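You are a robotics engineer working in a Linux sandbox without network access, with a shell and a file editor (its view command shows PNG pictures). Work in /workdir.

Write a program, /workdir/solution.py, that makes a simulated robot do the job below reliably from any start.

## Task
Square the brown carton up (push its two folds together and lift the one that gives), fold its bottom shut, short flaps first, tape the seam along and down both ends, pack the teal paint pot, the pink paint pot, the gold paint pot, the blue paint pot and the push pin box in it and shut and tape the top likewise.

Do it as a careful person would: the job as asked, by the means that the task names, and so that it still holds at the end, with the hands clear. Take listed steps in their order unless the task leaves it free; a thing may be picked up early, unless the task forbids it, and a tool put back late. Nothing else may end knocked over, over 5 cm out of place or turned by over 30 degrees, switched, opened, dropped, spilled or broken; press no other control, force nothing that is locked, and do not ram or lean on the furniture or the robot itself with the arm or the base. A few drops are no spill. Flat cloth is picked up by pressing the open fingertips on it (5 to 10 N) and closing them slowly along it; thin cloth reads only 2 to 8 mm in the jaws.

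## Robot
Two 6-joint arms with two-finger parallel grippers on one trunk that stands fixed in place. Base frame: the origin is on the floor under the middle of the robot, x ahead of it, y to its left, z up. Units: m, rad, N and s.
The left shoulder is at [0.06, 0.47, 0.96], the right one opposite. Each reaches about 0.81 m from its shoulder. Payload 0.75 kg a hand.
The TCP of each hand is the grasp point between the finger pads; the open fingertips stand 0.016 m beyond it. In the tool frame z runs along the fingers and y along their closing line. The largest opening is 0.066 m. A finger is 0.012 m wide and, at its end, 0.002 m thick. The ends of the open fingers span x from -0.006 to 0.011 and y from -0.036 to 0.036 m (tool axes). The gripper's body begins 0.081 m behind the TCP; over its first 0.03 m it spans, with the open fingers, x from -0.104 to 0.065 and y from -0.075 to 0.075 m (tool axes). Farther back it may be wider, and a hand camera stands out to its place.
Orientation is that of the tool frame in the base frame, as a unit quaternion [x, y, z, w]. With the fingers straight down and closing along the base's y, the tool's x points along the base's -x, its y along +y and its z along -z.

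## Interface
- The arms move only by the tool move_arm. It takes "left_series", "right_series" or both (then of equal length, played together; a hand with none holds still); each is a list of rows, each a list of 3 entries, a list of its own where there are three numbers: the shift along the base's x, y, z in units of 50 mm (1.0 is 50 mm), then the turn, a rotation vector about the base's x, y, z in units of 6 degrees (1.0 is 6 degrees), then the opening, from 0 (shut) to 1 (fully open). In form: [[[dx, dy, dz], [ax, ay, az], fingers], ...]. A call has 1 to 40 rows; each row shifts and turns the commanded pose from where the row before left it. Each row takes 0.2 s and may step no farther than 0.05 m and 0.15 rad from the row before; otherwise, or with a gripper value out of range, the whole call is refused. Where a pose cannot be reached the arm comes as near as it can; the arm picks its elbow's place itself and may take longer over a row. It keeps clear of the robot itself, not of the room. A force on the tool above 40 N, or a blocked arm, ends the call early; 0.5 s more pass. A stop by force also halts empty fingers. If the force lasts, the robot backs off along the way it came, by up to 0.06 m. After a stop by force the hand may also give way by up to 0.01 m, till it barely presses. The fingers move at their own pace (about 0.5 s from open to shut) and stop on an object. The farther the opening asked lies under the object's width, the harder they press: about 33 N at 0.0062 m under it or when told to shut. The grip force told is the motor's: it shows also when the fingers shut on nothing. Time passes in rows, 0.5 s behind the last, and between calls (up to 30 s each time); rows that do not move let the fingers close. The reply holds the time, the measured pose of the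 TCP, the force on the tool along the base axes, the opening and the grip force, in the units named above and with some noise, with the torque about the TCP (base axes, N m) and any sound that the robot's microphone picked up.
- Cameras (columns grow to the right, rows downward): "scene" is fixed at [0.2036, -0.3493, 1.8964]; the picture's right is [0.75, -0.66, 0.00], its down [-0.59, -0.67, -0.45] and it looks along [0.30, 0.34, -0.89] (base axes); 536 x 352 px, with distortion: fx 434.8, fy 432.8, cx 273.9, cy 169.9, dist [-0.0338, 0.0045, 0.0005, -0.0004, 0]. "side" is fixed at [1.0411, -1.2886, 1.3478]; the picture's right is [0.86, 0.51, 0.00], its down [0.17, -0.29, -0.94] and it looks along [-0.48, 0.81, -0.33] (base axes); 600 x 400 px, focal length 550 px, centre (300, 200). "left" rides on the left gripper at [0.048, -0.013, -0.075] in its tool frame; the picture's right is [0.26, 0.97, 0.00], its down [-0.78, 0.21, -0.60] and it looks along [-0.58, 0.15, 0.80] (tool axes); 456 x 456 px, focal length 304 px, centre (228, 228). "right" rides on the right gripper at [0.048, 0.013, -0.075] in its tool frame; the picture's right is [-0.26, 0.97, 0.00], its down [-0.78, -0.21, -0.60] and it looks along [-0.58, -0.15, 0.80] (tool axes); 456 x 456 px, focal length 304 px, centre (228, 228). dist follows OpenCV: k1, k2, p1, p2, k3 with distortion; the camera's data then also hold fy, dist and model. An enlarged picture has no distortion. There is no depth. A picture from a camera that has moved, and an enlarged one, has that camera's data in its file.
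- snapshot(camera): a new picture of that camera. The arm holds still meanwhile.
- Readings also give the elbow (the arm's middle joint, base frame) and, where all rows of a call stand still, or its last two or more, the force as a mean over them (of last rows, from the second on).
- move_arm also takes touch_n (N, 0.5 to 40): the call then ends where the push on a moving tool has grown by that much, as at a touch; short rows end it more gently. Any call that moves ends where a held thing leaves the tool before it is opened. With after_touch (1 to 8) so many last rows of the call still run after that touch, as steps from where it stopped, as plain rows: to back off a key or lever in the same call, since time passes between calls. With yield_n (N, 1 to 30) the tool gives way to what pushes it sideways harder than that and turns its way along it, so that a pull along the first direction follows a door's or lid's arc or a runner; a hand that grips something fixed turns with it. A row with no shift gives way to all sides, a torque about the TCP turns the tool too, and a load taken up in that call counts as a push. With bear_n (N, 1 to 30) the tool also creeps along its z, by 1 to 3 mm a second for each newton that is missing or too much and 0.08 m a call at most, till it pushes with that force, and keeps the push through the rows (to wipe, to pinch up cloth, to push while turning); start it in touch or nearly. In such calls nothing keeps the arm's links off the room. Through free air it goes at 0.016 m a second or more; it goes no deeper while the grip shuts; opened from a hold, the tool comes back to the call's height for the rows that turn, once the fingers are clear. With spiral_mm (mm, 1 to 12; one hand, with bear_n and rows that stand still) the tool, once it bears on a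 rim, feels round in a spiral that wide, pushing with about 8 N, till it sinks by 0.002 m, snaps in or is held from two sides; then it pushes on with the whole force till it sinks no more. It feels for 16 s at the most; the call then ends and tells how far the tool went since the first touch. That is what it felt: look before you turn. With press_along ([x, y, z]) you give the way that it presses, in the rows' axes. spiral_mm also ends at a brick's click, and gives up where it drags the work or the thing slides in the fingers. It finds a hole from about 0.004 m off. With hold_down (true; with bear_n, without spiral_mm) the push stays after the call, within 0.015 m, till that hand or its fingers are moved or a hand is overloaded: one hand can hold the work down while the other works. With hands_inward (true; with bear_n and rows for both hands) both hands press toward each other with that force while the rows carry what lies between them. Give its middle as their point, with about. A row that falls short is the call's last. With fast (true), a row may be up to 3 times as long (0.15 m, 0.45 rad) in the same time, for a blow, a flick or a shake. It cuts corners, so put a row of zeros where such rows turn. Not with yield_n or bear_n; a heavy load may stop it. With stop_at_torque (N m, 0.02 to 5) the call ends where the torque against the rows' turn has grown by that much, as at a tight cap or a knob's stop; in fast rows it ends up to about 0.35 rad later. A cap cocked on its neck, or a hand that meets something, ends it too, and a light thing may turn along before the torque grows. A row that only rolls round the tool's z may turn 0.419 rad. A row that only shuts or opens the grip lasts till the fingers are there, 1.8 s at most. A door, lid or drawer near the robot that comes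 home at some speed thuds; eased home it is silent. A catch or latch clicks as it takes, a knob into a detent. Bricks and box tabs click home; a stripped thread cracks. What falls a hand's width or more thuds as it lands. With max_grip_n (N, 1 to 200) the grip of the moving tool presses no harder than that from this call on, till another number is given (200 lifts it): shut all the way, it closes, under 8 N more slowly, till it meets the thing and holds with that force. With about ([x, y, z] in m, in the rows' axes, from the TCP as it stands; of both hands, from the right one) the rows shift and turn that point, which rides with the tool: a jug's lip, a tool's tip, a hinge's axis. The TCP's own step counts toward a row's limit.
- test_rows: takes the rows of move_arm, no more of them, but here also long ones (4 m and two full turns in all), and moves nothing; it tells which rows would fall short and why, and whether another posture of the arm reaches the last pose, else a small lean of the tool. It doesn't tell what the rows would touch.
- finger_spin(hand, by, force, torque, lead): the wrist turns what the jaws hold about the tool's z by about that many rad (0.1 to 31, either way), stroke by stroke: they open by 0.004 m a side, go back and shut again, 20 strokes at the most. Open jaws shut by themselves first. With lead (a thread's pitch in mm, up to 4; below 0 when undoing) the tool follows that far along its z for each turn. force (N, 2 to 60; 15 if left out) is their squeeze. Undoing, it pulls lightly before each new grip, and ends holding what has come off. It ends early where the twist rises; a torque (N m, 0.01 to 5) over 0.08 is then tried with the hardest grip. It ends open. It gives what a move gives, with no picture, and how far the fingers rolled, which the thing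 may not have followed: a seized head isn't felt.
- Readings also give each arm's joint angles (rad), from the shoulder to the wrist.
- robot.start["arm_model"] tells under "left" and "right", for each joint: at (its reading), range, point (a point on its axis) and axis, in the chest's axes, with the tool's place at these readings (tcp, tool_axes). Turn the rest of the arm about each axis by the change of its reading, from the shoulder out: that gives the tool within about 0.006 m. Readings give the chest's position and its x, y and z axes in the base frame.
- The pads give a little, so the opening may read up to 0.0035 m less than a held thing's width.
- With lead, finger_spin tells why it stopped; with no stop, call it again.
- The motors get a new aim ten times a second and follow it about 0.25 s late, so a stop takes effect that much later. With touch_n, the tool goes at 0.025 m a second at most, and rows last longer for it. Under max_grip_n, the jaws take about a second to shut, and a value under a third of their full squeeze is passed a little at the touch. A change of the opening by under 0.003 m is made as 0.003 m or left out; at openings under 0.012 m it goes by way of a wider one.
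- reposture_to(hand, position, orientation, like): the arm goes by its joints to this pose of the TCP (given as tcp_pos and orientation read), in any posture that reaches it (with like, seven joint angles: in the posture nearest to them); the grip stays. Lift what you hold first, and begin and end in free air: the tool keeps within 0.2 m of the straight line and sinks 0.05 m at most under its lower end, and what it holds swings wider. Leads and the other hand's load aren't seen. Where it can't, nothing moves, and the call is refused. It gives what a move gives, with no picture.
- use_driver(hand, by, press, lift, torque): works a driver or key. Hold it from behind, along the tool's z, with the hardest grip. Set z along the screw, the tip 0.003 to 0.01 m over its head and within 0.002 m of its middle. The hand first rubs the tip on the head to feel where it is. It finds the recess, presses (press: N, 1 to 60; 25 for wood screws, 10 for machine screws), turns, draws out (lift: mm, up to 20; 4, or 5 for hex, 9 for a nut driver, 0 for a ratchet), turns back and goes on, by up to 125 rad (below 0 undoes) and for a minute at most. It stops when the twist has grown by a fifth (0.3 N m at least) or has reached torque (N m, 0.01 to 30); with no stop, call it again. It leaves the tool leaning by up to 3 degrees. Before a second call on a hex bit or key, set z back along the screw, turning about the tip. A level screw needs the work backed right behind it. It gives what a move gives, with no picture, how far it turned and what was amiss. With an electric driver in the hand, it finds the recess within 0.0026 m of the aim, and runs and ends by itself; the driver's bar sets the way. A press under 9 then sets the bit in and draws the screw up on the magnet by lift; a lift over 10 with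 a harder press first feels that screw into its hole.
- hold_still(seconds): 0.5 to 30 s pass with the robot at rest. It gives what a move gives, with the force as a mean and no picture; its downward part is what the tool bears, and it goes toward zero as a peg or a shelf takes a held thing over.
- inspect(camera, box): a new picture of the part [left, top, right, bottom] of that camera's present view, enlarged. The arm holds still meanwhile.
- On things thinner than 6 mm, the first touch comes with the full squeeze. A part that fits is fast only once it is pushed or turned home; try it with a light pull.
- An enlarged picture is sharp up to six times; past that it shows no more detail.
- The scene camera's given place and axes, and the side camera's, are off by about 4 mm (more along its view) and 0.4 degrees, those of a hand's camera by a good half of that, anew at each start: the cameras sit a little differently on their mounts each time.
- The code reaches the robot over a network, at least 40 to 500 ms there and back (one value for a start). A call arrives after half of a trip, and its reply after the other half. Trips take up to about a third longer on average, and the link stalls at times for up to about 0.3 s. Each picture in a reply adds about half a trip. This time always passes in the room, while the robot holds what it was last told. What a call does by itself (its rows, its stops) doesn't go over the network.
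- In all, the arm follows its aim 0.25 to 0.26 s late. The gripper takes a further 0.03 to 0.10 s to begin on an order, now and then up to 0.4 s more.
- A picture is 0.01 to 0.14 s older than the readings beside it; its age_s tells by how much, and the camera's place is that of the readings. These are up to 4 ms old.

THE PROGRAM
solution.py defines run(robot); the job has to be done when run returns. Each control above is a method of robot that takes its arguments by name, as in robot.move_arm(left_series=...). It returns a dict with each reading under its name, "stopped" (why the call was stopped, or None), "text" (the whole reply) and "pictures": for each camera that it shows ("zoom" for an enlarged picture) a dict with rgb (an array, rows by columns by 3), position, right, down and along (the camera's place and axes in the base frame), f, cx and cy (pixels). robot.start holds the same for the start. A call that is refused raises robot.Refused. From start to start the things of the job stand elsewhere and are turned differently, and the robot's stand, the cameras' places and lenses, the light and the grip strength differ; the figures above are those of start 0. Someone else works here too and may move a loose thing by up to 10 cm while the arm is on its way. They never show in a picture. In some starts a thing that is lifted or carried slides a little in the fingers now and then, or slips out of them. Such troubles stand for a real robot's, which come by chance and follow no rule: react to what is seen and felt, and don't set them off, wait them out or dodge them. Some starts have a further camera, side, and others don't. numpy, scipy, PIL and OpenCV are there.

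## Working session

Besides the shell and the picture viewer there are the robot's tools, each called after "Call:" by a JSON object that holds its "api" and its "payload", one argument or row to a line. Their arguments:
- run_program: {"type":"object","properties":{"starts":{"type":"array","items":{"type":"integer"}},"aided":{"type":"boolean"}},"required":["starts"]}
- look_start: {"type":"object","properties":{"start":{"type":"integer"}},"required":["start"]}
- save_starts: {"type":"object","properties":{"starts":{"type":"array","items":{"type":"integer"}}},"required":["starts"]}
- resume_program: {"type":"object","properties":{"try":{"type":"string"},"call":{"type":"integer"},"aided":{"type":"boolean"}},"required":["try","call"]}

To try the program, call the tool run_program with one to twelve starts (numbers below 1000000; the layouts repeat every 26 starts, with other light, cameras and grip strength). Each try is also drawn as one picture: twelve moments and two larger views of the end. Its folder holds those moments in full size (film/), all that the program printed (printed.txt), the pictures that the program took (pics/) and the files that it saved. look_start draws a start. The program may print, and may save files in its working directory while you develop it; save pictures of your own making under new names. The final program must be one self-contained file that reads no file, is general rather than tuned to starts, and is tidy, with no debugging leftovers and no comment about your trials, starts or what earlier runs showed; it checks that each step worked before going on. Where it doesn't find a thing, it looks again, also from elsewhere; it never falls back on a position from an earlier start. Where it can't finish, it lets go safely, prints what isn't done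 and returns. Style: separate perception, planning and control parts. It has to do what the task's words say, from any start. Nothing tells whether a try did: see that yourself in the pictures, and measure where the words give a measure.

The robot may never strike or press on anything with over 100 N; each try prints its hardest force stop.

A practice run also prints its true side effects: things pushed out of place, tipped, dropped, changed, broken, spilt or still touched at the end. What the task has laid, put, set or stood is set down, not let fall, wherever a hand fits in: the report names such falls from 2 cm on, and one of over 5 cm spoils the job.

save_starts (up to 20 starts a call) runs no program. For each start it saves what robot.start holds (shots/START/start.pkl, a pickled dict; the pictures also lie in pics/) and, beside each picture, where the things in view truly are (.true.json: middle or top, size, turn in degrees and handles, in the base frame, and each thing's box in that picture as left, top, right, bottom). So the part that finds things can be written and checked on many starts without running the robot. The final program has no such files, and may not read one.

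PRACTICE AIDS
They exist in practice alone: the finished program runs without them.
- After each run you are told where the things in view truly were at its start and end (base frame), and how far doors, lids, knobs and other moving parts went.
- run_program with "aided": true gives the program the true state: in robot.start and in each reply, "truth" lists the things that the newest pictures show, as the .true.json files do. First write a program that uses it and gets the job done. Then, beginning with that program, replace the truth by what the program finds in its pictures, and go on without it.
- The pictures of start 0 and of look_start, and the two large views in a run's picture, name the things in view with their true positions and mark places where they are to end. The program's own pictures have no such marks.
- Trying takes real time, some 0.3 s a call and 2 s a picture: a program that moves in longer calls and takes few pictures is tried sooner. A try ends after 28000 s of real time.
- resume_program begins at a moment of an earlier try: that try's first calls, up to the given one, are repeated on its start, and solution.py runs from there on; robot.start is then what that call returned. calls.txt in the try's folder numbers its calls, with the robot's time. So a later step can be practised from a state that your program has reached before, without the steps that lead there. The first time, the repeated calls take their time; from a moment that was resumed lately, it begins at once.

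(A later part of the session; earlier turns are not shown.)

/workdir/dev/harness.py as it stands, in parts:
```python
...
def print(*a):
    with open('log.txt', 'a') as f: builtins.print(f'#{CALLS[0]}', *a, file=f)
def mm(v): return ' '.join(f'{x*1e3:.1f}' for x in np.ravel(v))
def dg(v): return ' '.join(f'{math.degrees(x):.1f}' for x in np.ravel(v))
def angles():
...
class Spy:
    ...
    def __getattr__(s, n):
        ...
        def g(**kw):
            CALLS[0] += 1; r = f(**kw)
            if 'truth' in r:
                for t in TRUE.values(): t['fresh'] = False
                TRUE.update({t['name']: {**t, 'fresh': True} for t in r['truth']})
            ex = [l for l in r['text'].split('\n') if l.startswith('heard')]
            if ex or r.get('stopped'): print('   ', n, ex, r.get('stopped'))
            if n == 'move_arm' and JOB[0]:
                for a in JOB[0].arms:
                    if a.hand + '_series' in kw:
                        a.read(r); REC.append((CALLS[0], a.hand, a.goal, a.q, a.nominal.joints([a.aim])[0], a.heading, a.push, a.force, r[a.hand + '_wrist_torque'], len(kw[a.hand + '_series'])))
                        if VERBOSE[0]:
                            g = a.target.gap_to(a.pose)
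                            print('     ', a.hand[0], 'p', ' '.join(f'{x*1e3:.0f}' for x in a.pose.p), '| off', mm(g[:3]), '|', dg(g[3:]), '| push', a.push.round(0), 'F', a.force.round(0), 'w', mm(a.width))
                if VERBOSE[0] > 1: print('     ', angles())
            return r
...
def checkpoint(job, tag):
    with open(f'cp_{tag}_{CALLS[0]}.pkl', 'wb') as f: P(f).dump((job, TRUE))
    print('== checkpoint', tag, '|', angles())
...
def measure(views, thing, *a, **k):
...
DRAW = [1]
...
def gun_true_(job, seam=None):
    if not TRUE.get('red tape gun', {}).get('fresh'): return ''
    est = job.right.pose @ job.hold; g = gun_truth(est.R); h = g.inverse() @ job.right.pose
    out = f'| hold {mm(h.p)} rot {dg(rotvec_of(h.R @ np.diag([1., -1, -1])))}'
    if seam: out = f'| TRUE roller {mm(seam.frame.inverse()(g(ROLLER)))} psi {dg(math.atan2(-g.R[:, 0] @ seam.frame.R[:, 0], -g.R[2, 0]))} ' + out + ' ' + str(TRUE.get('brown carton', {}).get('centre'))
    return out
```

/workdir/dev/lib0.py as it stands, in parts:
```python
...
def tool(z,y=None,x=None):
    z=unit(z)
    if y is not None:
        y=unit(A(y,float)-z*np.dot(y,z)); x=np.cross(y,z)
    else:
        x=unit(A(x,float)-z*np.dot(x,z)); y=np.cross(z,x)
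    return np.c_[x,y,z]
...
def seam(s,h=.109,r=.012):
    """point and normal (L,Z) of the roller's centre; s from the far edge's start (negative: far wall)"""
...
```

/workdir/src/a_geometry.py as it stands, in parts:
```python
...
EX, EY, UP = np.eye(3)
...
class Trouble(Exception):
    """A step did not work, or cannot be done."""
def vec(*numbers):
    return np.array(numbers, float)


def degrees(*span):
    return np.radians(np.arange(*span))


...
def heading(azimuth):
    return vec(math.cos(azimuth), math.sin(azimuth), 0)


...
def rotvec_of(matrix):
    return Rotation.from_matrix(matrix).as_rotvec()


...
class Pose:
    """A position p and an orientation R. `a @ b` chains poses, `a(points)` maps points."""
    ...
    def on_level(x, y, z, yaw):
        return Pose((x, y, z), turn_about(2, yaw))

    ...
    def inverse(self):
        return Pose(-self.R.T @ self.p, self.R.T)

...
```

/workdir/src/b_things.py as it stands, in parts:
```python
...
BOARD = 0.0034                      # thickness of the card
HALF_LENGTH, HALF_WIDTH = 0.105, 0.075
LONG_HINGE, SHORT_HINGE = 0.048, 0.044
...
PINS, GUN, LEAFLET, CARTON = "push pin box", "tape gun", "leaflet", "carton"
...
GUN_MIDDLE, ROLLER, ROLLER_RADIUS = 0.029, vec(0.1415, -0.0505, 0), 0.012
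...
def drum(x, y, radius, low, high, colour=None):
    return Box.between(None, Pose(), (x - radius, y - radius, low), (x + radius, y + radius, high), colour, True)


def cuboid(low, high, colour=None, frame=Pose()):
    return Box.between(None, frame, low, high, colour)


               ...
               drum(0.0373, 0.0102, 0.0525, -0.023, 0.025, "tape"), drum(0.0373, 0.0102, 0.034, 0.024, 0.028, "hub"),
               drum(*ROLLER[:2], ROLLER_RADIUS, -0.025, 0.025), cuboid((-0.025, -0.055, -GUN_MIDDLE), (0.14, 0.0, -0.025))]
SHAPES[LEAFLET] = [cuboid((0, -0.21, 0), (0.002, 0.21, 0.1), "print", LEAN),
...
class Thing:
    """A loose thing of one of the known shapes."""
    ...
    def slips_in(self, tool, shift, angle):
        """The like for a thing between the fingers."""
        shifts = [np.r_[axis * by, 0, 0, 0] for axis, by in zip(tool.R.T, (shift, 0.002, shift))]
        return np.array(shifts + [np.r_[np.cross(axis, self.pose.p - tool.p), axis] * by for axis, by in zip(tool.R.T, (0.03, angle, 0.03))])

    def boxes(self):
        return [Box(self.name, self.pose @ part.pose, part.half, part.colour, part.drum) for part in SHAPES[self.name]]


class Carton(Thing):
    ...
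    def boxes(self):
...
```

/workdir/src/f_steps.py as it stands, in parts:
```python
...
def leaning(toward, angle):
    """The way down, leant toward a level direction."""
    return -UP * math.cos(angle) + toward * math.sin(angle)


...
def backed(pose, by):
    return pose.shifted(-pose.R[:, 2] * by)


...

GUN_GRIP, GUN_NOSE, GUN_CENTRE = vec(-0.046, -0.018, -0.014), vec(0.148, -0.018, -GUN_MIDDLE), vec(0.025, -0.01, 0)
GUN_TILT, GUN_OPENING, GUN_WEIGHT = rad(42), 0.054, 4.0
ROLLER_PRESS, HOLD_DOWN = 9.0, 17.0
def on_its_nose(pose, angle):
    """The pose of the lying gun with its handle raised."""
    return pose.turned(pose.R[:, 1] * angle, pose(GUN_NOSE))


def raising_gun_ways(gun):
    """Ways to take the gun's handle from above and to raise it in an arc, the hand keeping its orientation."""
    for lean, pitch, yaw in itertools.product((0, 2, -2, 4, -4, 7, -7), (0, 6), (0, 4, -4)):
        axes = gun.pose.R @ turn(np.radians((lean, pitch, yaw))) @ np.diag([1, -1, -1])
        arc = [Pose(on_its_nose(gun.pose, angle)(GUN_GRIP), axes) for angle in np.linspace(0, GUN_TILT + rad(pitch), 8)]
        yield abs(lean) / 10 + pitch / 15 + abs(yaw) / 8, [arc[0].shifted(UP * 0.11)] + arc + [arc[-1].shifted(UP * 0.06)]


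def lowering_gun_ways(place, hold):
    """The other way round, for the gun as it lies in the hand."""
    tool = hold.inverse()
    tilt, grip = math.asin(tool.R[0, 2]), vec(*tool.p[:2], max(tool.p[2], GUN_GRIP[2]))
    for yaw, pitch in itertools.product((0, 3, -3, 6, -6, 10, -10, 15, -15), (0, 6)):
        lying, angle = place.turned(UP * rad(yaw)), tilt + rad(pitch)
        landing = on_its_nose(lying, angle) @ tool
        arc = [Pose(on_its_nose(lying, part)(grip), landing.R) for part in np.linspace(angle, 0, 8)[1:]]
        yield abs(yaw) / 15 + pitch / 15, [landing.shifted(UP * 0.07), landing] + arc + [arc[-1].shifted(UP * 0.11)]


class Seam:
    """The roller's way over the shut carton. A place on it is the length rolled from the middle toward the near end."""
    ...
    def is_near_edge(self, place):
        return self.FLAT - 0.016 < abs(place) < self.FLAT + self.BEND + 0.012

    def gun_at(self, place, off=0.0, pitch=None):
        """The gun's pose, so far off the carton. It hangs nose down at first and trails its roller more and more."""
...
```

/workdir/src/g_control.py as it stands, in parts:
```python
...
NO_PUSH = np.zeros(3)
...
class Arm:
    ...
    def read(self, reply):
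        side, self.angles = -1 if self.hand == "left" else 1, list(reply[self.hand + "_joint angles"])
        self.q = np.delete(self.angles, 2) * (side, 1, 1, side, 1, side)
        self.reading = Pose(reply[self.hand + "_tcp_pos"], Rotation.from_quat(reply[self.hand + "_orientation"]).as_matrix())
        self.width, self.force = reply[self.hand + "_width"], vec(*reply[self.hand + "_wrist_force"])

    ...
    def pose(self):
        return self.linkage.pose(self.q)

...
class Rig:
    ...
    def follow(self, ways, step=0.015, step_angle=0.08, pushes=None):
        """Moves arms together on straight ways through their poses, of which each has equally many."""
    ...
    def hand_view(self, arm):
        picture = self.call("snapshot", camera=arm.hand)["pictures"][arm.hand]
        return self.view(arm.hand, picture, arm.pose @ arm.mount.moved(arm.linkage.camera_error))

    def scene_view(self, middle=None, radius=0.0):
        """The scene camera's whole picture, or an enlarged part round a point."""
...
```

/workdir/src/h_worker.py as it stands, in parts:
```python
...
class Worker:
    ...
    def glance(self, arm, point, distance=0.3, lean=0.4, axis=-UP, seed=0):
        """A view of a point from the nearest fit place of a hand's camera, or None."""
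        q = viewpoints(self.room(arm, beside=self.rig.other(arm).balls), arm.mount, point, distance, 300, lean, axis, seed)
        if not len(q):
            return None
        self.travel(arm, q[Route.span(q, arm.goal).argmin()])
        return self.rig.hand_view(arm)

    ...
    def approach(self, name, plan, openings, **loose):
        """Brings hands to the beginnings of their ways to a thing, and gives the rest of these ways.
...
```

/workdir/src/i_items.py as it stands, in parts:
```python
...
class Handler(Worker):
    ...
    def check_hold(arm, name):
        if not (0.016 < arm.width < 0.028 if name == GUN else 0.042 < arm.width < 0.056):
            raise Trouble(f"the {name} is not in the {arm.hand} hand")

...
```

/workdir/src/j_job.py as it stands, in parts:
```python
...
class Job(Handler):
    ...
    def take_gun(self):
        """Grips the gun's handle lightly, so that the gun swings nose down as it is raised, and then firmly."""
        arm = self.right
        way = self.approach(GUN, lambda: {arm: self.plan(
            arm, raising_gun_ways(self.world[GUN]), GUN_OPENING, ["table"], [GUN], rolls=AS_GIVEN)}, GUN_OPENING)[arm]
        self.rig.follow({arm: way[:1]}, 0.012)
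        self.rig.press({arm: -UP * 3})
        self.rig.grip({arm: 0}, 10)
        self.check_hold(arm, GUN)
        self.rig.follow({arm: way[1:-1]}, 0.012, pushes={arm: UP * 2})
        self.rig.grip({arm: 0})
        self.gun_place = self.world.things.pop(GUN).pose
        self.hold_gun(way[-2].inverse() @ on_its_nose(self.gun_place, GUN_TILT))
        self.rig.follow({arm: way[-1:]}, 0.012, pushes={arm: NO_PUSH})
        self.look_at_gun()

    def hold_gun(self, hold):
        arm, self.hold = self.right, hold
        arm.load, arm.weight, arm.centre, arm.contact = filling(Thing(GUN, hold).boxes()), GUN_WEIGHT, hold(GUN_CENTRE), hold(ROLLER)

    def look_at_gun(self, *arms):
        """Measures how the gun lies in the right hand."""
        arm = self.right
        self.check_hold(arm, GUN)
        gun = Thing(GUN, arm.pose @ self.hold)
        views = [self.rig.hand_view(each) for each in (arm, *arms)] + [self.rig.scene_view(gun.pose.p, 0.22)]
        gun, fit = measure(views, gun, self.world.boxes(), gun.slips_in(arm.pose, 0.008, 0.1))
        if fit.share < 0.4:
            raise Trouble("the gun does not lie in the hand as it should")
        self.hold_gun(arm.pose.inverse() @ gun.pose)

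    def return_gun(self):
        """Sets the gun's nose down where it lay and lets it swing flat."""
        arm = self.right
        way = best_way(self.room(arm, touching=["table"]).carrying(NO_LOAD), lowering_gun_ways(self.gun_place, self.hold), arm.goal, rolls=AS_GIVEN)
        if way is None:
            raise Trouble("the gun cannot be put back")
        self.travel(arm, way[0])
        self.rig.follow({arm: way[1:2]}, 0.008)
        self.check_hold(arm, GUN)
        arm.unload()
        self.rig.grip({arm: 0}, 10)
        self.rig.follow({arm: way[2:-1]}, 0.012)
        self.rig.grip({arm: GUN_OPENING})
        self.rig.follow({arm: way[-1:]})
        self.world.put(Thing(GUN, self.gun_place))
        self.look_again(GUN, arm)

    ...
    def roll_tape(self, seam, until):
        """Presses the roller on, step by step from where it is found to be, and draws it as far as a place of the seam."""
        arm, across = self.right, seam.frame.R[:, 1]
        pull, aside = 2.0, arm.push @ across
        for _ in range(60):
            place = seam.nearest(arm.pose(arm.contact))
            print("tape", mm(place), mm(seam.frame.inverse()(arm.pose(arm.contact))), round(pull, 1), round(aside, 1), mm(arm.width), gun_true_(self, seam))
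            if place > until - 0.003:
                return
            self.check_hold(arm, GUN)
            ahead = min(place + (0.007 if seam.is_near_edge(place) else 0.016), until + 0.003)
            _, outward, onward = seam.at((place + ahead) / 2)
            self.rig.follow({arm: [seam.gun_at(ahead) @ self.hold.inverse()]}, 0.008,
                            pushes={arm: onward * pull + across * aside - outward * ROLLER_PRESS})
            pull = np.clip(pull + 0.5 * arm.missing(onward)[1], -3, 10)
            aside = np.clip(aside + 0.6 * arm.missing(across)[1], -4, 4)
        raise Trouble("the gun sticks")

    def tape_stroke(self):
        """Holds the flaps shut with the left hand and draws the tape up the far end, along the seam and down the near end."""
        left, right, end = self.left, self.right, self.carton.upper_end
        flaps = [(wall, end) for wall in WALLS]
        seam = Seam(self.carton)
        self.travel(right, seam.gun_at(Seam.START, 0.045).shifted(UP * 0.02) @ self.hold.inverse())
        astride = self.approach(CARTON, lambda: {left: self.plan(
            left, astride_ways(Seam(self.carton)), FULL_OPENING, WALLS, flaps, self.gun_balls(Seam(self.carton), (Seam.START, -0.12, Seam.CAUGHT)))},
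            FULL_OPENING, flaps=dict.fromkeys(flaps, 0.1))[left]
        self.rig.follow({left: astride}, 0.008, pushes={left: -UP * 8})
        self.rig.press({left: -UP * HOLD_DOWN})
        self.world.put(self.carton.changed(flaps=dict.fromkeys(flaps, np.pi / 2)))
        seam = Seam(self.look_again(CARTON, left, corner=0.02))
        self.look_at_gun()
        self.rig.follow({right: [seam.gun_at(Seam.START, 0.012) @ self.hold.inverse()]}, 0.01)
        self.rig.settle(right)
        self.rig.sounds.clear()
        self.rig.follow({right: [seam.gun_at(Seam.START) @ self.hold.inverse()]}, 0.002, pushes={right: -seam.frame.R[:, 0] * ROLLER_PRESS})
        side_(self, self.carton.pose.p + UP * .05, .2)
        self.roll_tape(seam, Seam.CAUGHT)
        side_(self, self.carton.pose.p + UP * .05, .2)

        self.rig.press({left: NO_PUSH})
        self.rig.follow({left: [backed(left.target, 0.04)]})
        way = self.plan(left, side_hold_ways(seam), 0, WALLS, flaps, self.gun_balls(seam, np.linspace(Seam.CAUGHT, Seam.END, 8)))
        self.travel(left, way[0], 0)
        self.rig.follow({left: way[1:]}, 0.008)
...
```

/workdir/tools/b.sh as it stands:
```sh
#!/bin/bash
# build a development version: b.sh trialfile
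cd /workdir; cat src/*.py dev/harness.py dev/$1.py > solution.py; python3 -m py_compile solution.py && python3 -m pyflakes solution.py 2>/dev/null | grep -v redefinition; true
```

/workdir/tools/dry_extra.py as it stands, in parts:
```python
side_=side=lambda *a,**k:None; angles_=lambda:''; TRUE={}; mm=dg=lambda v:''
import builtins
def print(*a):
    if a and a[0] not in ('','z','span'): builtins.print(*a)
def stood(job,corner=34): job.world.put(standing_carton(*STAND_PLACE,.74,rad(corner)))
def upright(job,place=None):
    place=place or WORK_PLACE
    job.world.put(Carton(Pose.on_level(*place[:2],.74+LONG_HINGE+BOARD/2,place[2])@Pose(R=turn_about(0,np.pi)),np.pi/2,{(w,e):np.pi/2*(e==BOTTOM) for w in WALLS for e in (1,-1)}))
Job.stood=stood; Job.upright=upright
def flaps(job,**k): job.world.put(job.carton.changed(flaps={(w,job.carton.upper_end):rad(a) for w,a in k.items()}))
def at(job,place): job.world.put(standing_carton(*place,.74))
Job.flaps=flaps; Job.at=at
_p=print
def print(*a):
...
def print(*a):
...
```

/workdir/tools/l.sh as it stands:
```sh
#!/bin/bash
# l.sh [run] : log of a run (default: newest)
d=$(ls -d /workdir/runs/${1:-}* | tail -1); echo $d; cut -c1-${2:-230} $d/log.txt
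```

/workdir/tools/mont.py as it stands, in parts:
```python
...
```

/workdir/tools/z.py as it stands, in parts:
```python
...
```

View /workdir/view/m.png

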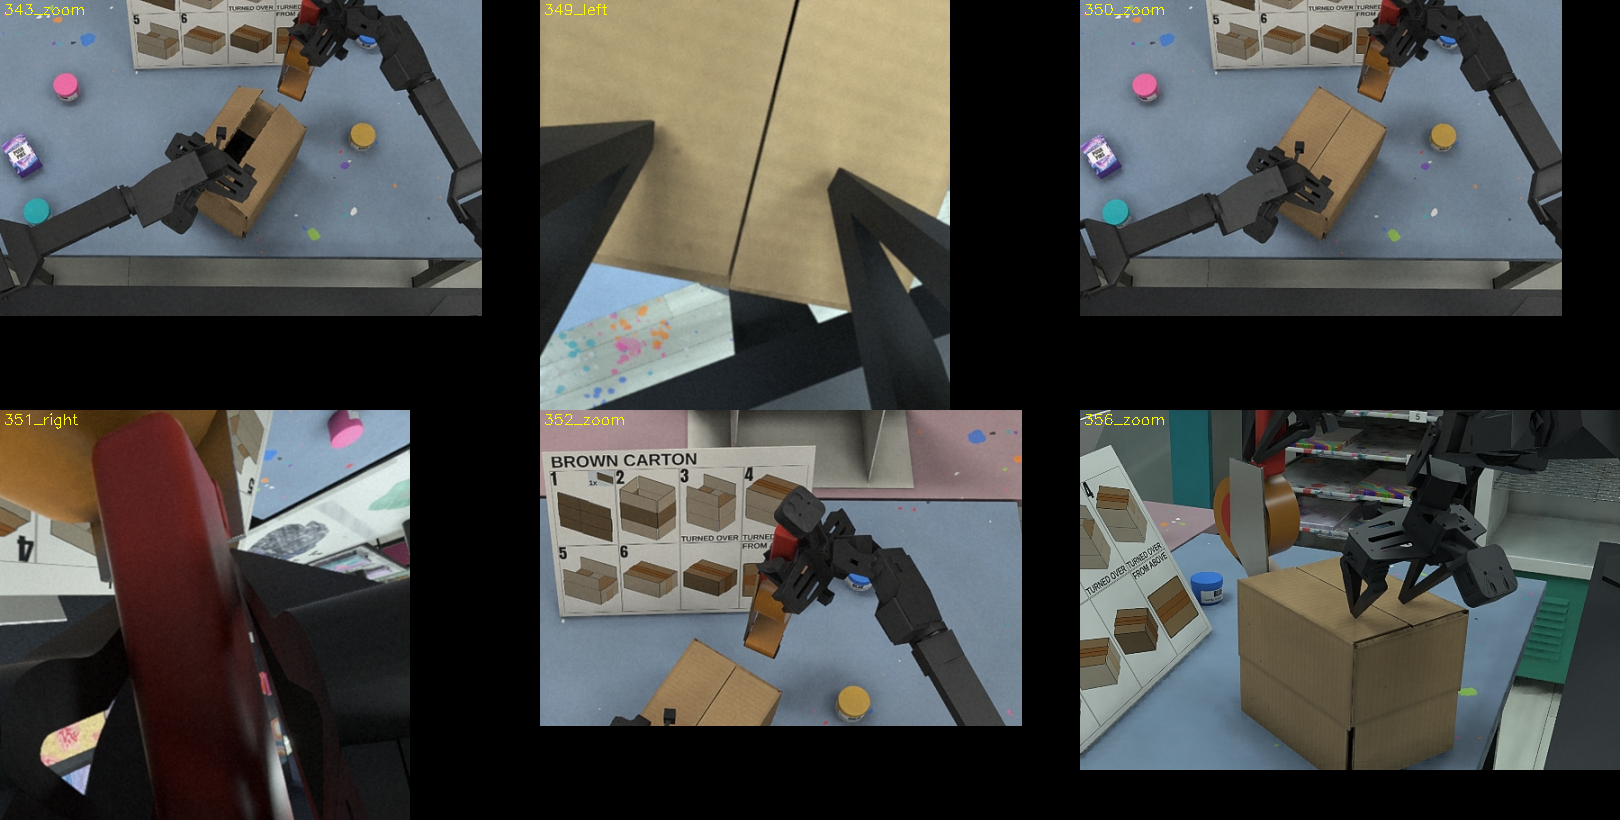

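```bash
cd /workdir; cat tools/dv.py | head -40; python3 - <<'E'
import cv2
a=cv2.imread('runs/093_start4/fit_273_tape0.png'); b=cv2.imread('runs/093_start4/pics/352_zoom.png'); c=cv2.imread('runs/093_start4/pics/336_zoom.png')
import numpy as np
b=cv2.resize(b[100:300,180:380],None,fx=3,fy=3,interpolation=cv2.INTER_CUBIC); c=cv2.resize(c[80:280,170:370],None,fx=3,fy=3,interpolation=cv2.INTER_CUBIC)
cv2.imwrite('view/m.png',np.hstack([cv2.resize(a,(600,600)),b,c]))
E
```

```text
"""helpers for offline work with the sources"""
import sys,pickle,json,glob,time,os
sys.path.insert(0,'/workdir/tools')
from mont import mont
for f in sorted(glob.glob('/workdir/src/*.py')): exec(compile(open(f).read(),f,'exec'))
np.set_printoptions(precision=3,suppress=True,linewidth=200)
campose=camera_pose
def truths(s):
    T={}
    for f in glob.glob(f'/workdir/shots/{s}/pics/*.true.json'):
        for t in json.load(open(f))['things']: T[t['name']]=t
    return T
def drawfit(view,cam,boxes,im=None,gain=1.2):
    im=np.clip(view.rgb[...,::-1]*255*gain,0,255).astype('uint8').copy() if im is None else im
    o=Outline(view,cam,boxes)
    if len(o.index):
        off,cl=o.search(view,np.full(len(o.index),4.))
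        for p,i,d,c in zip(o.pixels,o.inner,off,cl):
            cv2.circle(im,tuple(int(round(v*8)) for v in p),10,((255,128,0) if i else (0,255,0)) if abs(d)<2 and c>.15 else (0,0,255),-1,cv2.LINE_AA,3)
    return im
def layout(s):
    D=pickle.load(open('/workdir/view/worlds.pkl','rb'))[s]; w=World()
    for n,(x,y,a) in D.items():
        w.put(flat_carton(x,y,a,.74) if n==CARTON else Thing(n,Pose.on_level(x,y,.74+GUN_MIDDLE*(n==GUN),a)))
    return w
LAYOUTS=list(range(14))+[20]
LK={h:Linkage(h) for h in HANDS}
```

View /workdir/view/m.png

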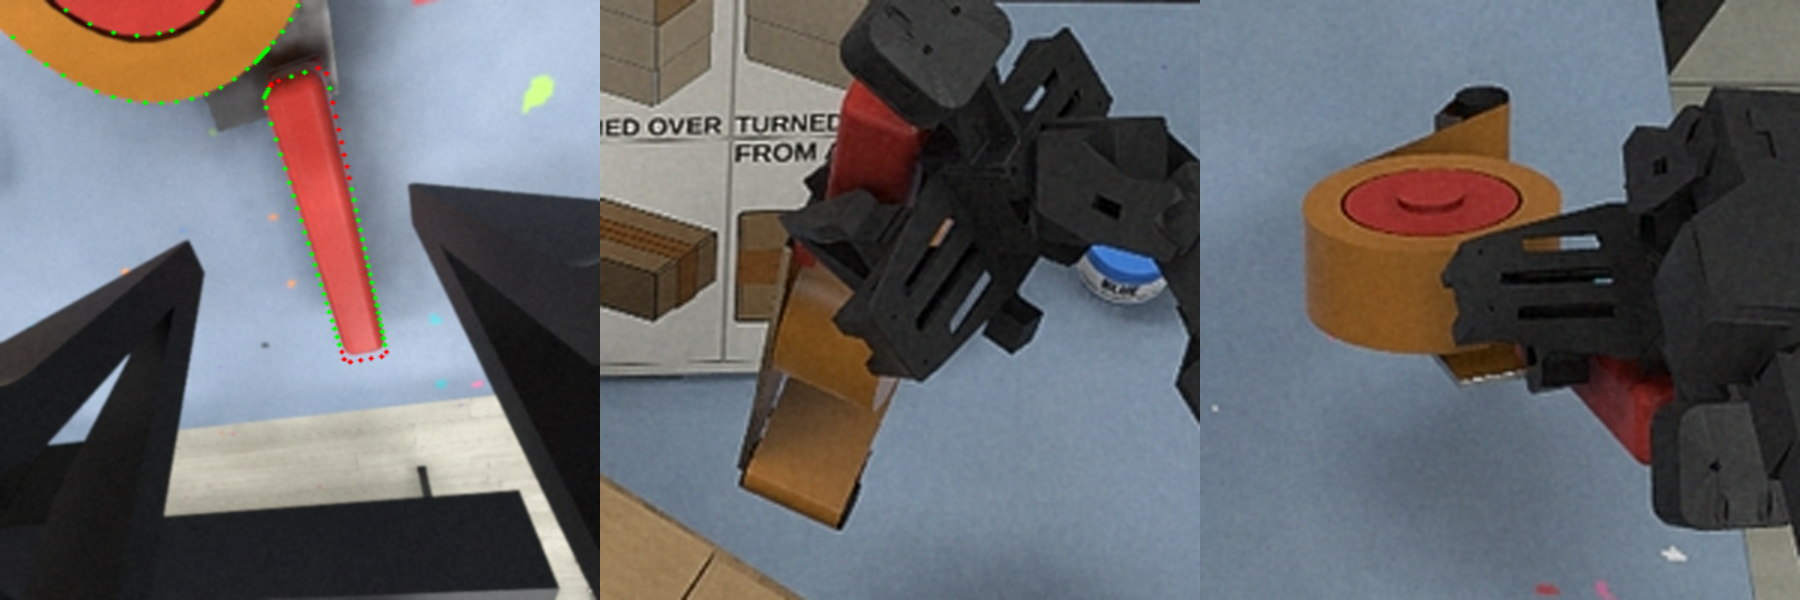

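```bash
cd /workdir; python3 - <<'E'
import re
def sub(f,a,b):
    s=open(f).read(); assert s.count(a)==1,(f,a,s.count(a)); open(f,'w').write(s.replace(a,b))
sub('src/b_things.py','''               drum(*ROLLER[:2], ROLLER_RADIUS, -0.025, 0.025), cuboid((-0.025, -0.055, -GUN_MIDDLE), (0.14, 0.0, -0.025))]''',
'''               cuboid((0.02, -0.0003, -0.023), (0.107, 0.0003, 0.025), "tape", Pose.on_level(0.0839, 0.0344, 0, rad(-62.5))),
               drum(*ROLLER[:2], ROLLER_RADIUS - 0.002, -0.025, 0.025), cuboid((-0.025, -0.055, -GUN_MIDDLE), (0.14, 0.0, -0.025))]''')
sub('src/f_steps.py','''GUN_GRIP, GUN_NOSE, GUN_CENTRE = vec(-0.046, -0.018, -0.014), vec(0.148, -0.018, -GUN_MIDDLE), vec(0.025, -0.01, 0)
GUN_TILT, GUN_OPENING, GUN_WEIGHT = rad(42), 0.054, 4.0''','''GUN_PIVOT, GUN_NOSE, GUN_CENTRE = vec(-0.046, -0.018, 0), vec(0.148, -0.018, -GUN_MIDDLE), vec(0.025, -0.01, 0)
GUN_TILT, GUN_OPENING, GUN_DEPTH, GUN_WEIGHT = rad(42), 0.054, 0.014, 4.0''')
sub('src/f_steps.py','''arc = [Pose(on_its_nose(gun.pose, angle)(GUN_GRIP), axes) for angle in np.linspace(0, GUN_TILT + rad(pitch), 8)]''',
'''arc = [backed(Pose(on_its_nose(gun.pose, angle)(GUN_PIVOT), axes), -GUN_DEPTH) for angle in np.linspace(0, GUN_TILT + rad(pitch), 8)]''')
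sub('src/f_steps.py','''    tilt, grip = math.asin(tool.R[0, 2]), vec(*tool.p[:2], max(tool.p[2], GUN_GRIP[2]))
''','''    tilt, depth = math.asin(tool.R[0, 2]), tool.p[2] / tool.R[2, 2]
    pivot = backed(tool, depth).p
''') if False else None
sub('src/j_job.py','''        gun = Thing(GUN, arm.pose @ self.hold)
        views = [self.rig.hand_view(each) for each in (arm, *arms)] + [self.rig.scene_view(gun.pose.p, 0.22)]
        gun, fit = measure(views, gun, self.world.boxes(), gun.slips_in(arm.pose, 0.008, 0.1))
''','''        guesses = [Thing(GUN, arm.pose @ self.hold @ Pose(EX * slide)) for slide in (0, -0.009, 0.009)]
        views = [self.rig.hand_view(arm), self.rig.scene_view(guesses[0].pose.p, 0.22)]
        fits = [measure(views, guess, self.world.boxes(), guess.slips_in(arm.pose, 0.005, 0.08)) for guess in guesses]
        gun, fit = max(fits, key=lambda found: found[1].share)
''')
sub('src/j_job.py','def look_at_gun(self, *arms):','def look_at_gun(self):')
sub('src/j_job.py','''        pull, aside = 2.0, arm.push @ across
''','''        pull, aside, ahead = 2.0, arm.push @ across, -np.inf
''')
sub('src/j_job.py','''ahead = min(place + (0.007 if seam.is_near_edge(place) else 0.016), until + 0.003)''','''ahead = np.clip(place + (0.007 if seam.is_near_edge(place) else 0.016), ahead, until + 0.003)''')
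sub('src/j_job.py','for _ in range(60):','for _ in range(36):')
sub('dev/harness.py','''    if seam: out = f'| TRUE roller {mm(seam.frame.inverse()(g(ROLLER)))} psi {dg(math.atan2(-g.R[:, 0] @ seam.frame.R[:, 0], -g.R[2, 0]))} ' + out + ' ' + str(TRUE.get('brown carton', {}).get('centre'))''',
'''    if seam:
        t = TRUE['brown carton']; yaw = rad(t['yaw']); c = vec(*t['centre']); f = Pose.on_level(*c + heading(yaw + np.pi / 2) * (HALF_WIDTH + BOARD / 2) + UP * (LONG_HINGE + BOARD / 2), yaw)
        if np.linalg.norm(f.p - seam.frame.p) > .05: f = Pose.on_level(*c - heading(yaw + np.pi / 2) * (HALF_WIDTH + BOARD / 2) + UP * (LONG_HINGE + BOARD / 2), yaw)
        out = f'| T {m0(f.inverse()(g(ROLLER)))} psi {math.degrees(math.atan2(-g.R[:, 0] @ seam.frame.R[:, 0], -g.R[2, 0])):.0f} C {m0(f.p[:2])} {t["yaw"]:.0f}'
    else: out += f' EST {mm(job.hold.inverse().p)} rot {dg(rotvec_of(job.hold.inverse().R @ np.diag([1., -1, -1])))}\'''')
sub('dev/harness.py','def dg(v)','''def m0(v): return ' '.join(f'{x*1e3:.0f}' for x in np.ravel(v))
def dg(v)''')
sub('src/j_job.py','''print("tape", mm(place), mm(seam.frame.inverse()(arm.pose(arm.contact))), round(pull, 1), round(aside, 1), mm(arm.width), gun_true_(self, seam))''','''print("tape", m0(place), m0(seam.frame.inverse()(arm.pose(arm.contact))), round(pull, 1), round(aside, 1), gun_true_(self, seam))''')
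sub('dev/harness.py',"if ex or r.get('stopped'): print('   ', n, ex, r.get('stopped'))","if ex or r.get('stopped'): print('   ', *ex, r.get('stopped') or '')")
E
grep -n "GUN_GRIP" src/*.py; sed -i 's/mm=dg=/m0=mm=dg=/' tools/dry_extra.py
```

```text
src/f_steps.py:200:    tilt, grip = math.asin(tool.R[0, 2]), vec(*tool.p[:2], max(tool.p[2], GUN_GRIP[2]))
```

```bash
cd /workdir; cat > tools/sub.py <<'E'
def sub(f,a,b):
    f=f if '/' in f else __import__('glob').glob(f'/workdir/src/{f}*.py')[0]
    s=open(f).read(); assert s.count(a)==1,(f,a[:60],s.count(a)); open(f,'w').write(s.replace(a,b))
def cut(f,a,b,new):
    """replace from the start of a up to (not including) b"""
    f=f if '/' in f else __import__('glob').glob(f'/workdir/src/{f}*.py')[0]
    s=open(f).read(); assert s.count(a)==1,(f,a[:60],s.count(a)); i=s.index(a); j=s.index(b,i+1) if b else len(s); open(f,'w').write(s[:i]+new+s[j:])
def add(f,new):
    f=__import__('glob').glob(f'/workdir/src/{f}*.py')[0]; open(f,'a').write(new)
E
PYTHONPATH=tools python3 - <<'E'
from sub import *
sub('f','''    tilt, grip = math.asin(tool.R[0, 2]), vec(*tool.p[:2], max(tool.p[2], GUN_GRIP[2]))
''','''    tilt, depth = math.asin(tool.R[0, 2]), tool.p[2] / tool.R[2, 2]
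    pivot = backed(tool, depth).p
''')
sub('f','''arc = [Pose(on_its_nose(lying, part)(grip), landing.R) for part in np.linspace(angle, 0, 8)[1:]]''','''arc = [backed(Pose(on_its_nose(lying, part)(pivot), landing.R), -min(depth, GUN_DEPTH)) for part in np.linspace(angle, 0, 8)[1:]]''')
E
cat > dev/t6.py <<'E'
RESUME=('092_start4','long')
def trial(job):
    DRAW[0]=1
    job.take_gun(); print(gun_true_(job)); checkpoint(job,'gun')
    job.tape_stroke(); checkpoint(job,'taped')
    job.return_gun(); checkpoint(job,'returned')
E
tools/b.sh t6
```

```text
(no output)
```

Call:
{"api": "resume_program", "payload": {
  "try": "092_start4",
  "call": 270,
  "aided": true
}}

```text
start 4: the program ran to its end; ended at 674 s after 14 calls; force stops 0; side effects: kit gun is still touched; picture: runs/094_start4/film.png
truly, at the start (base frame, m): brown carton middle [0.463, 0.092, 0.742], turned -93.0 degrees; teal paint pot middle [0.59, 0.215, 0.76], turned -79.0 degrees; brown carton inside top [0.421, 0.095, 0.818], turned -93.0 degrees; pink paint pot middle [0.61, 0.322, 0.76], turned -102.0 degrees; gold paint pot middle [0.499, -0.312, 0.76], turned -84.0 degrees; blue paint pot middle [0.743, -0.344, 0.76], turned -105.0 degrees; push pin box middle [0.463, 0.29, 0.757], turned -90.0 degrees; brown carton left bottom flap middle [0.382, 0.127, 0.748], turned to 0.0 degrees (shut 90.0, open 0.0); brown carton back bottom flap middle [0.369, -0.053, 0.751], turned to 0.0 degrees (shut 90.0, open 0.0); brown carton front bottom flap middle [0.377, 0.097, 0.742], turned to 0.0 degrees (shut 90.0, open 0.0); brown carton left wall middle [0.464, 0.123, 0.748], turned to 2.0 degrees (shut 90.0, open 0.0); brown carton back wall middle [0.455, -0.057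, 0.751], turned to 178.0 degrees (shut 90.0, open 0.0); brown carton left top flap middle [0.547, 0.118, 0.748], turned to 0.0 degrees (shut 90.0, open 0.0); brown carton front top flap middle [0.549, 0.088, 0.742], turned to 0.0 degrees (shut 90.0, open 0.0); brown carton back top flap middle [0.542, -0.062, 0.751], turned to 0.0 degrees (shut 90.0, open 0.0)
truly, at the end (base frame, m): brown carton middle [0.373, -0.119, 0.864], turned -33.0 degrees; teal paint pot middle [0.331, 0.354, 0.76], turned -79.0 degrees; brown carton inside top [0.414, -0.055, 0.906], turned -33.0 degrees; pink paint pot middle [0.61, 0.322, 0.76], turned -102.0 degrees; gold paint pot middle [0.499, -0.312, 0.76], turned -84.0 degrees; blue paint pot middle [0.743, -0.344, 0.76], turned -105.0 degrees; push pin box middle [0.454, 0.403, 0.757], turned -55.0 degrees; red tape gun middle [0.579, -0.474, 0.913], turned 4.0 degrees; brown carton back bottom flap middle [0.444, -0.015, 0.939], turned to 45.9 degrees (shut 90.0, open 0.0); brown carton front bottom flap middle [0.389, -0.094, 0.935], turned to 53.1 degrees (shut 90.0, open 0.0); brown carton left bottom flap middle [0.357, -0.019, 0.909], turned to 88.2 degrees (shut 90.0, open 0.0); brown carton right bottom flap middle [0.474, -0.092, 0.91], turned to 87.9 degrees (shut 90.0, open 0.0); brown carton back wall middle [0.458, 0.008, 0.864], turned to 91.4 degrees (shut 90.0, open 0.0); brown carton left wall middle [0.326, 0.002, 0.864], turned to 88.6 degrees (shut 90.0, open 0.0); brown carton right wall middle [0.506, -0.113, 0.864], turned to 88.6 degrees (shut 90.0, open 0.0); brown carton back top flap middle [0.458, 0.008, 0.778], turned to 0.3 degrees (shut 90.0, open 0.0)
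truly, parts that move: brown carton left bottom flap turns from 90 (shut) to 0 (open) degrees: 0 at the start, 0 to 88.2 on the way, 88.2 at the end; brown carton back bottom flap turns from 90 (shut) to 0 (open) degrees: 0 at the start, 0 to 45.9 on the way, 45.9 at the end; brown carton front bottom flap turns from 90 (shut) to 0 (open) degrees: 0 at the start, 0 to 53.1 on the way, 53.1 at the end; brown carton left wall turns from 90 (shut) to 0 (open) degrees: 2 at the start, 2 to 88.6 on the way, 88.6 at the end; brown carton back wall turns from 90 (shut) to 0 (open) degrees: 178 at the start, 91.4 to 178 on the way, 91.4 at the end; brown carton left top flap turns from 90 (shut) to 0 (open) degrees: 0 at the start, 0 to 0 on the way, 0 at the end; brown carton front top flap turns from 90 (shut) to 0 (open) degrees: 0 at the start, 0 to 2 on the way, 2 at the end; brown carton back top flap turns from 90 (shut) to 0 (open) degrees: 0 at the start, 0 to 0.3 on the way, 0.3 at the end
```

```bash
cd /workdir; tools/l.sh "" 150 | grep -v "heard: rip" | head -70
```

```text
/workdir/runs/094_start4
#273    measure share 0.91 of 103 EST tape gun 502.3 -474.5 768.8 yaw 3.5 TRUE ([0.505, -0.478, 0.769], 4.0, 0, True)
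#284    measure share 0.30 of 122 EST tape gun 563.7 -470.0 922.9 yaw 4.0 TRUE ([0.579, -0.474, 0.913], 4.0, 42, True)
#284    measure share 0.11 of 111 EST tape gun 555.3 -470.6 927.5 yaw 4.0 TRUE ([0.579, -0.474, 0.913], 4.0, 42, True)
#284    measure share 0.33 of 120 EST tape gun 568.4 -470.0 915.9 yaw 3.9 TRUE ([0.579, -0.474, 0.913], 4.0, 42, True)
#284 Traceback (most recent call last):
  File "solution.py", line 2033, in run
    try: trial(job)
         ~~~~~^^^^^
  File "solution.py", line 2058, in trial
    job.take_gun(); print(gun_true_(job)); checkpoint(job,'gun')
    ~~~~~~~~~~~~^^
  File "solution.py", line 1849, in take_gun
    self.look_at_gun()
    ~~~~~~~~~~~~~~~~^^
  File "solution.py", line 1864, in look_at_gun
    raise Trouble("the gun does not lie in the hand as it should")
<run_path>.Trouble: the gun does not lie in the hand as it should

#284 end, cpu 0.5 TRUE bB=46 fB=53 lB=88 lW=89 rB=88 rW=89
```

```bash
cd /workdir; PYTHONPATH=tools python3 - <<'E'
from sub import *
sub('f','''    tilt, depth = math.asin(tool.R[0, 2]), tool.p[2] / tool.R[2, 2]
    pivot = backed(tool, depth).p
''','''    tilt, grip = math.asin(tool.R[0, 2]), vec(tool.p[0] + GUN_CREEP, tool.p[1], GUN_GRIP[2])
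''')
sub('f','''arc = [backed(Pose(on_its_nose(lying, part)(pivot), landing.R), -min(depth, GUN_DEPTH)) for part in np.linspace(angle, 0, 8)[1:]]''','''arc = [Pose(on_its_nose(lying, part)(grip), landing.R) for part in np.linspace(angle, 0, 8)[1:]]''')
sub('f','''arc = [backed(Pose(on_its_nose(gun.pose, angle)(GUN_PIVOT), axes), -GUN_DEPTH) for angle in np.linspace(0, GUN_TILT + rad(pitch), 8)]''','''arc = [Pose(on_its_nose(gun.pose, angle)(GUN_GRIP), axes) for angle in np.linspace(0, GUN_TILT + rad(pitch), 8)]''')
sub('f','''GUN_PIVOT, GUN_NOSE, GUN_CENTRE = vec(-0.046, -0.018, 0), vec(0.148, -0.018, -GUN_MIDDLE), vec(0.025, -0.01, 0)
GUN_TILT, GUN_OPENING, GUN_DEPTH, GUN_WEIGHT = rad(42), 0.054, 0.014, 4.0''','''GUN_GRIP, GUN_NOSE, GUN_CENTRE = vec(-0.046, -0.018, -0.014), vec(0.148, -0.018, -GUN_MIDDLE), vec(0.025, -0.01, 0)
GUN_TILT, GUN_OPENING, GUN_WEIGHT = rad(42), 0.054, 4.0
GUN_CREEP = 0.009                   # how far the fingers creep back along the handle as the gun swings''')
sub('j','''on_its_nose(self.gun_place, GUN_TILT))
        self.rig.follow({arm: way[-1:]}, 0.012, pushes={arm: NO_PUSH})
        self.look_at_gun()
''','''on_its_nose(self.gun_place, GUN_TILT) @ Pose(EX * GUN_CREEP))
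        self.rig.follow({arm: way[-1:]}, 0.012, pushes={arm: NO_PUSH})
        self.check_hold(arm, GUN)
''')
cut('j','    def look_at_gun(self):','    def return_gun','''    def look_at_gun(self, *views):
        """Measures how the gun lies in the right hand, with the scene camera and in some further views."""
        arm = self.right
        self.check_hold(arm, GUN)
        gun = Thing(GUN, arm.pose @ self.hold)
        views = [view for view in views if view] + [self.rig.scene_view(gun.pose.p, 0.22)]
        gun, fit = measure(views, gun, self.world.boxes(), gun.slips_in(arm.pose, 0.008, 0.06))
        if fit.share < 0.4:
            raise Trouble("the gun does not lie in the hand as it should")
        self.hold_gun(arm.pose.inverse() @ gun.pose)

''')
sub('j','''        astride = self.approach(''','''        self.look_at_gun(self.glance(left, right.pose(self.hold((0.07, 0, 0))), 0.3, 0.2, leaning(seam.frame.R[:, 0], rad(60))))
        print("free", m0(seam.frame.inverse()(right.pose(right.contact))), gun_true_(self, seam), gun_true_(self))
        astride = self.approach(''')
sub('j','''        self.look_at_gun()
        self.rig.follow({right: [seam.gun_at(Seam.START, 0.012)''','''        self.rig.follow({right: [seam.gun_at(Seam.START, 0.012)''')
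sub('j','''        self.rig.sounds.clear()
''','''        self.rig.sounds.clear()
        print("free", m0(seam.frame.inverse()(right.pose(right.contact))), gun_true_(self, seam), gun_true_(self))
''')
sub('b','zip(tool.R.T, (shift, 0.002, shift))]','zip(tool.R.T, (shift, shift / 2, shift))]')
E
tools/b.sh t6
```

```text
(no output)
```

Call:
{"api": "resume_program", "payload": {
  "try": "092_start4",
  "call": 270,
  "aided": true
}}

```text
start 4: the program ran to its end; ended at 668 s after 9 calls; force stops 0; side effects: kit gun is still touched; picture: runs/095_start4/film.png
truly, at the start (base frame, m): brown carton middle [0.463, 0.092, 0.742], turned -93.0 degrees; teal paint pot middle [0.59, 0.215, 0.76], turned -79.0 degrees; brown carton inside top [0.421, 0.095, 0.818], turned -93.0 degrees; pink paint pot middle [0.61, 0.322, 0.76], turned -102.0 degrees; gold paint pot middle [0.499, -0.312, 0.76], turned -84.0 degrees; blue paint pot middle [0.743, -0.344, 0.76], turned -105.0 degrees; push pin box middle [0.463, 0.29, 0.757], turned -90.0 degrees; brown carton left bottom flap middle [0.382, 0.127, 0.748], turned to 0.0 degrees (shut 90.0, open 0.0); brown carton back bottom flap middle [0.369, -0.053, 0.751], turned to 0.0 degrees (shut 90.0, open 0.0); brown carton front bottom flap middle [0.377, 0.097, 0.742], turned to 0.0 degrees (shut 90.0, open 0.0); brown carton left wall middle [0.464, 0.123, 0.748], turned to 2.0 degrees (shut 90.0, open 0.0); brown carton back wall middle [0.455, -0.057, 0.751], turned to 178.0 degrees (shut 90.0, open 0.0); brown carton left top flap middle [0.547, 0.118, 0.748], turned to 0.0 degrees (shut 90.0, open 0.0); brown carton front top flap middle [0.549, 0.088, 0.742], turned to 0.0 degrees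 (shut 90.0, open 0.0); brown carton back top flap middle [0.542, -0.062, 0.751], turned to 0.0 degrees (shut 90.0, open 0.0)
truly, at the end (base frame, m): brown carton middle [0.373, -0.119, 0.864], turned -33.0 degrees; teal paint pot middle [0.331, 0.354, 0.76], turned -79.0 degrees; brown carton inside top [0.414, -0.055, 0.906], turned -33.0 degrees; pink paint pot middle [0.61, 0.322, 0.76], turned -102.0 degrees; gold paint pot middle [0.499, -0.312, 0.76], turned -84.0 degrees; blue paint pot middle [0.743, -0.344, 0.76], turned -105.0 degrees; push pin box middle [0.454, 0.403, 0.757], turned -55.0 degrees; red tape gun middle [0.506, -0.48, 0.769], turned 5.0 degrees; brown carton back bottom flap middle [0.444, -0.015, 0.939], turned to 45.9 degrees (shut 90.0, open 0.0); brown carton front bottom flap middle [0.389, -0.094, 0.935], turned to 53.1 degrees (shut 90.0, open 0.0); brown carton left bottom flap middle [0.357, -0.019, 0.909], turned to 88.2 degrees (shut 90.0, open 0.0); brown carton right bottom flap middle [0.474, -0.092, 0.91], turned to 87.9 degrees (shut 90.0, open 0.0); brown carton back wall middle [0.458, 0.008, 0.864], turned to 91.4 degrees (shut 90.0, open 0.0); brown carton left wall middle [0.326, 0.002, 0.864], turned to 88.6 degrees (shut 90.0, open 0.0); brown carton right wall middle [0.506, -0.113, 0.864], turned to 88.6 degrees (shut 90.0, open 0.0); brown carton back top flap middle [0.458, 0.008, 0.778], turned to 0.3 degrees (shut 90.0, open 0.0)
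truly, parts that move: brown carton left bottom flap turns from 90 (shut) to 0 (open) degrees: 0 at the start, 0 to 88.2 on the way, 88.2 at the end; brown carton back bottom flap turns from 90 (shut) to 0 (open) degrees: 0 at the start, 0 to 45.9 on the way, 45.9 at the end; brown carton front bottom flap turns from 90 (shut) to 0 (open) degrees: 0 at the start, 0 to 53.1 on the way, 53.1 at the end; brown carton left wall turns from 90 (shut) to 0 (open) degrees: 2 at the start, 2 to 88.6 on the way, 88.6 at the end; brown carton back wall turns from 90 (shut) to 0 (open) degrees: 178 at the start, 91.4 to 178 on the way, 91.4 at the end; brown carton left top flap turns from 90 (shut) to 0 (open) degrees: 0 at the start, 0 to 0 on the way, 0 at the end; brown carton front top flap turns from 90 (shut) to 0 (open) degrees: 0 at the start, 0 to 2 on the way, 2 at the end; brown carton back top flap turns from 90 (shut) to 0 (open) degrees: 0 at the start, 0 to 0.3 on the way, 0.3 at the end
```

```bash
cd /workdir; tools/l.sh "" 190 | grep -v "heard: rip" | head -70; python3 tools/z.py "$(ls runs | tail -1)" 'fit_2[89]*tape*.png' 2 1
```

```text
/workdir/runs/095_start4
#273    measure share 0.91 of 104 EST tape gun 502.0 -474.8 768.8 yaw 3.3 TRUE ([0.505, -0.478, 0.769], 4.0, 0, True)
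#279 Traceback (most recent call last):
  File "solution.py", line 2034, in run
    try: trial(job)
         ~~~~~^^^^^
  File "solution.py", line 2059, in trial
    job.take_gun(); print(gun_true_(job)); checkpoint(job,'gun')
    ~~~~~~~~~~~~^^
  File "solution.py", line 1843, in take_gun
    self.check_hold(arm, GUN)
    ~~~~~~~~~~~~~~~^^^^^^^^^^
  File "solution.py", line 1612, in check_hold
    raise Trouble(f"the {name} is not in the {arm.hand} hand")
<run_path>.Trouble: the tape gun is not in the right hand

#279 end, cpu 0.2 TRUE bB=46 fB=53 lB=88 lW=89 rB=88 rW=89
[]
```

View /workdir/view/m.png

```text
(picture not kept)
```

```bash
cd /workdir; ls runs/095_start4; tail -5 runs/095_start4/calls.txt | cut -c1-400; sed -n 278,281p runs/093_start4/calls.txt | cut -c1-400
```

```text
calls.txt
film
film.png
fit_273_tape0.png
log.txt
pics
printed.txt
rec.pkl
solution.py
275 655.3 s move_arm
276 656.4 s move_arm
277 659.4 s move_arm
278 661.2 s move_arm
279 667.4 s move_arm
278 661.2 s move_arm
279 666.6 s move_arm
280 670.4 s move_arm
281 671.8 s move_arm
```

```bash
cd /workdir; cat > dev/t7.py <<'E'
RESUME=('092_start4','long')
def trial(job):
    r=job.rig.robot
    print(r.start['text'])
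E
tools/b.sh t7
```

```text
(no output)
```

Call:
{"api": "resume_program", "payload": {
  "try": "095_start4",
  "call": 279
}}

```text
start 4: the program ran to its end; ended at 668 s after 0 calls; force stops 0; side effects: kit gun is still touched; picture: runs/096_start4/film.png
truly, at the start (base frame, m): brown carton middle [0.463, 0.092, 0.742], turned -93.0 degrees; teal paint pot middle [0.59, 0.215, 0.76], turned -79.0 degrees; brown carton inside top [0.421, 0.095, 0.818], turned -93.0 degrees; pink paint pot middle [0.61, 0.322, 0.76], turned -102.0 degrees; gold paint pot middle [0.499, -0.312, 0.76], turned -84.0 degrees; blue paint pot middle [0.743, -0.344, 0.76], turned -105.0 degrees; push pin box middle [0.463, 0.29, 0.757], turned -90.0 degrees; brown carton left bottom flap middle [0.382, 0.127, 0.748], turned to 0.0 degrees (shut 90.0, open 0.0); brown carton back bottom flap middle [0.369, -0.053, 0.751], turned to 0.0 degrees (shut 90.0, open 0.0); brown carton front bottom flap middle [0.377, 0.097, 0.742], turned to 0.0 degrees (shut 90.0, open 0.0); brown carton left wall middle [0.464, 0.123, 0.748], turned to 2.0 degrees (shut 90.0, open 0.0); brown carton back wall middle [0.455, -0.057, 0.751], turned to 178.0 degrees (shut 90.0, open 0.0); brown carton left top flap middle [0.547, 0.118, 0.748], turned to 0.0 degrees (shut 90.0, open 0.0); brown carton front top flap middle [0.549, 0.088, 0.742], turned to 0.0 degrees (shut 90.0, open 0.0); brown carton back top flap middle [0.542, -0.062, 0.751], turned to 0.0 degrees (shut 90.0, open 0.0)
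truly, at the end (base frame, m): brown carton middle [0.373, -0.119, 0.864], turned -33.0 degrees; teal paint pot middle [0.331, 0.354, 0.76], turned -79.0 degrees; brown carton inside top [0.414, -0.055, 0.906], turned -33.0 degrees; pink paint pot middle [0.61, 0.322, 0.76], turned -102.0 degrees; gold paint pot middle [0.499, -0.312, 0.76], turned -84.0 degrees; blue paint pot middle [0.743, -0.344, 0.76], turned -105.0 degrees; push pin box middle [0.454, 0.403, 0.757], turned -55.0 degrees; red tape gun middle [0.506, -0.48, 0.769], turned 5.0 degrees; brown carton back bottom flap middle [0.444, -0.015, 0.939], turned to 45.9 degrees (shut 90.0, open 0.0); brown carton front bottom flap middle [0.389, -0.094, 0.935], turned to 53.1 degrees (shut 90.0, open 0.0); brown carton left bottom flap middle [0.357, -0.019, 0.909], turned to 88.2 degrees (shut 90.0, open 0.0); brown carton right bottom flap middle [0.474, -0.092, 0.91], turned to 87.9 degrees (shut 90.0, open 0.0); brown carton back wall middle [0.458, 0.008, 0.864], turned to 91.4 degrees (shut 90.0, open 0.0); brown carton left wall middle [0.326, 0.002, 0.864], turned to 88.6 degrees (shut 90.0, open 0.0); brown carton right wall middle [0.506, -0.113, 0.864], turned to 88.6 degrees (shut 90.0, open 0.0); brown carton back top flap middle [0.458, 0.008, 0.778], turned to 0.3 degrees (shut 90.0, open 0.0)
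truly, parts that move: brown carton left bottom flap turns from 90 (shut) to 0 (open) degrees: 0 at the start, 0 to 88.2 on the way, 88.2 at the end; brown carton back bottom flap turns from 90 (shut) to 0 (open) degrees: 0 at the start, 0 to 45.9 on the way, 45.9 at the end; brown carton front bottom flap turns from 90 (shut) to 0 (open) degrees: 0 at the start, 0 to 53.1 on the way, 53.1 at the end; brown carton left wall turns from 90 (shut) to 0 (open) degrees: 2 at the start, 2 to 88.6 on the way, 88.6 at the end; brown carton back wall turns from 90 (shut) to 0 (open) degrees: 178 at the start, 91.4 to 178 on the way, 91.4 at the end; brown carton left top flap turns from 90 (shut) to 0 (open) degrees: 0 at the start, 0 to 0 on the way, 0 at the end; brown carton front top flap turns from 90 (shut) to 0 (open) degrees: 0 at the start, 0 to 2 on the way, 2 at the end; brown carton back top flap turns from 90 (shut) to 0 (open) degrees: 0 at the start, 0 to 0.3 on the way, 0.3 at the end
```

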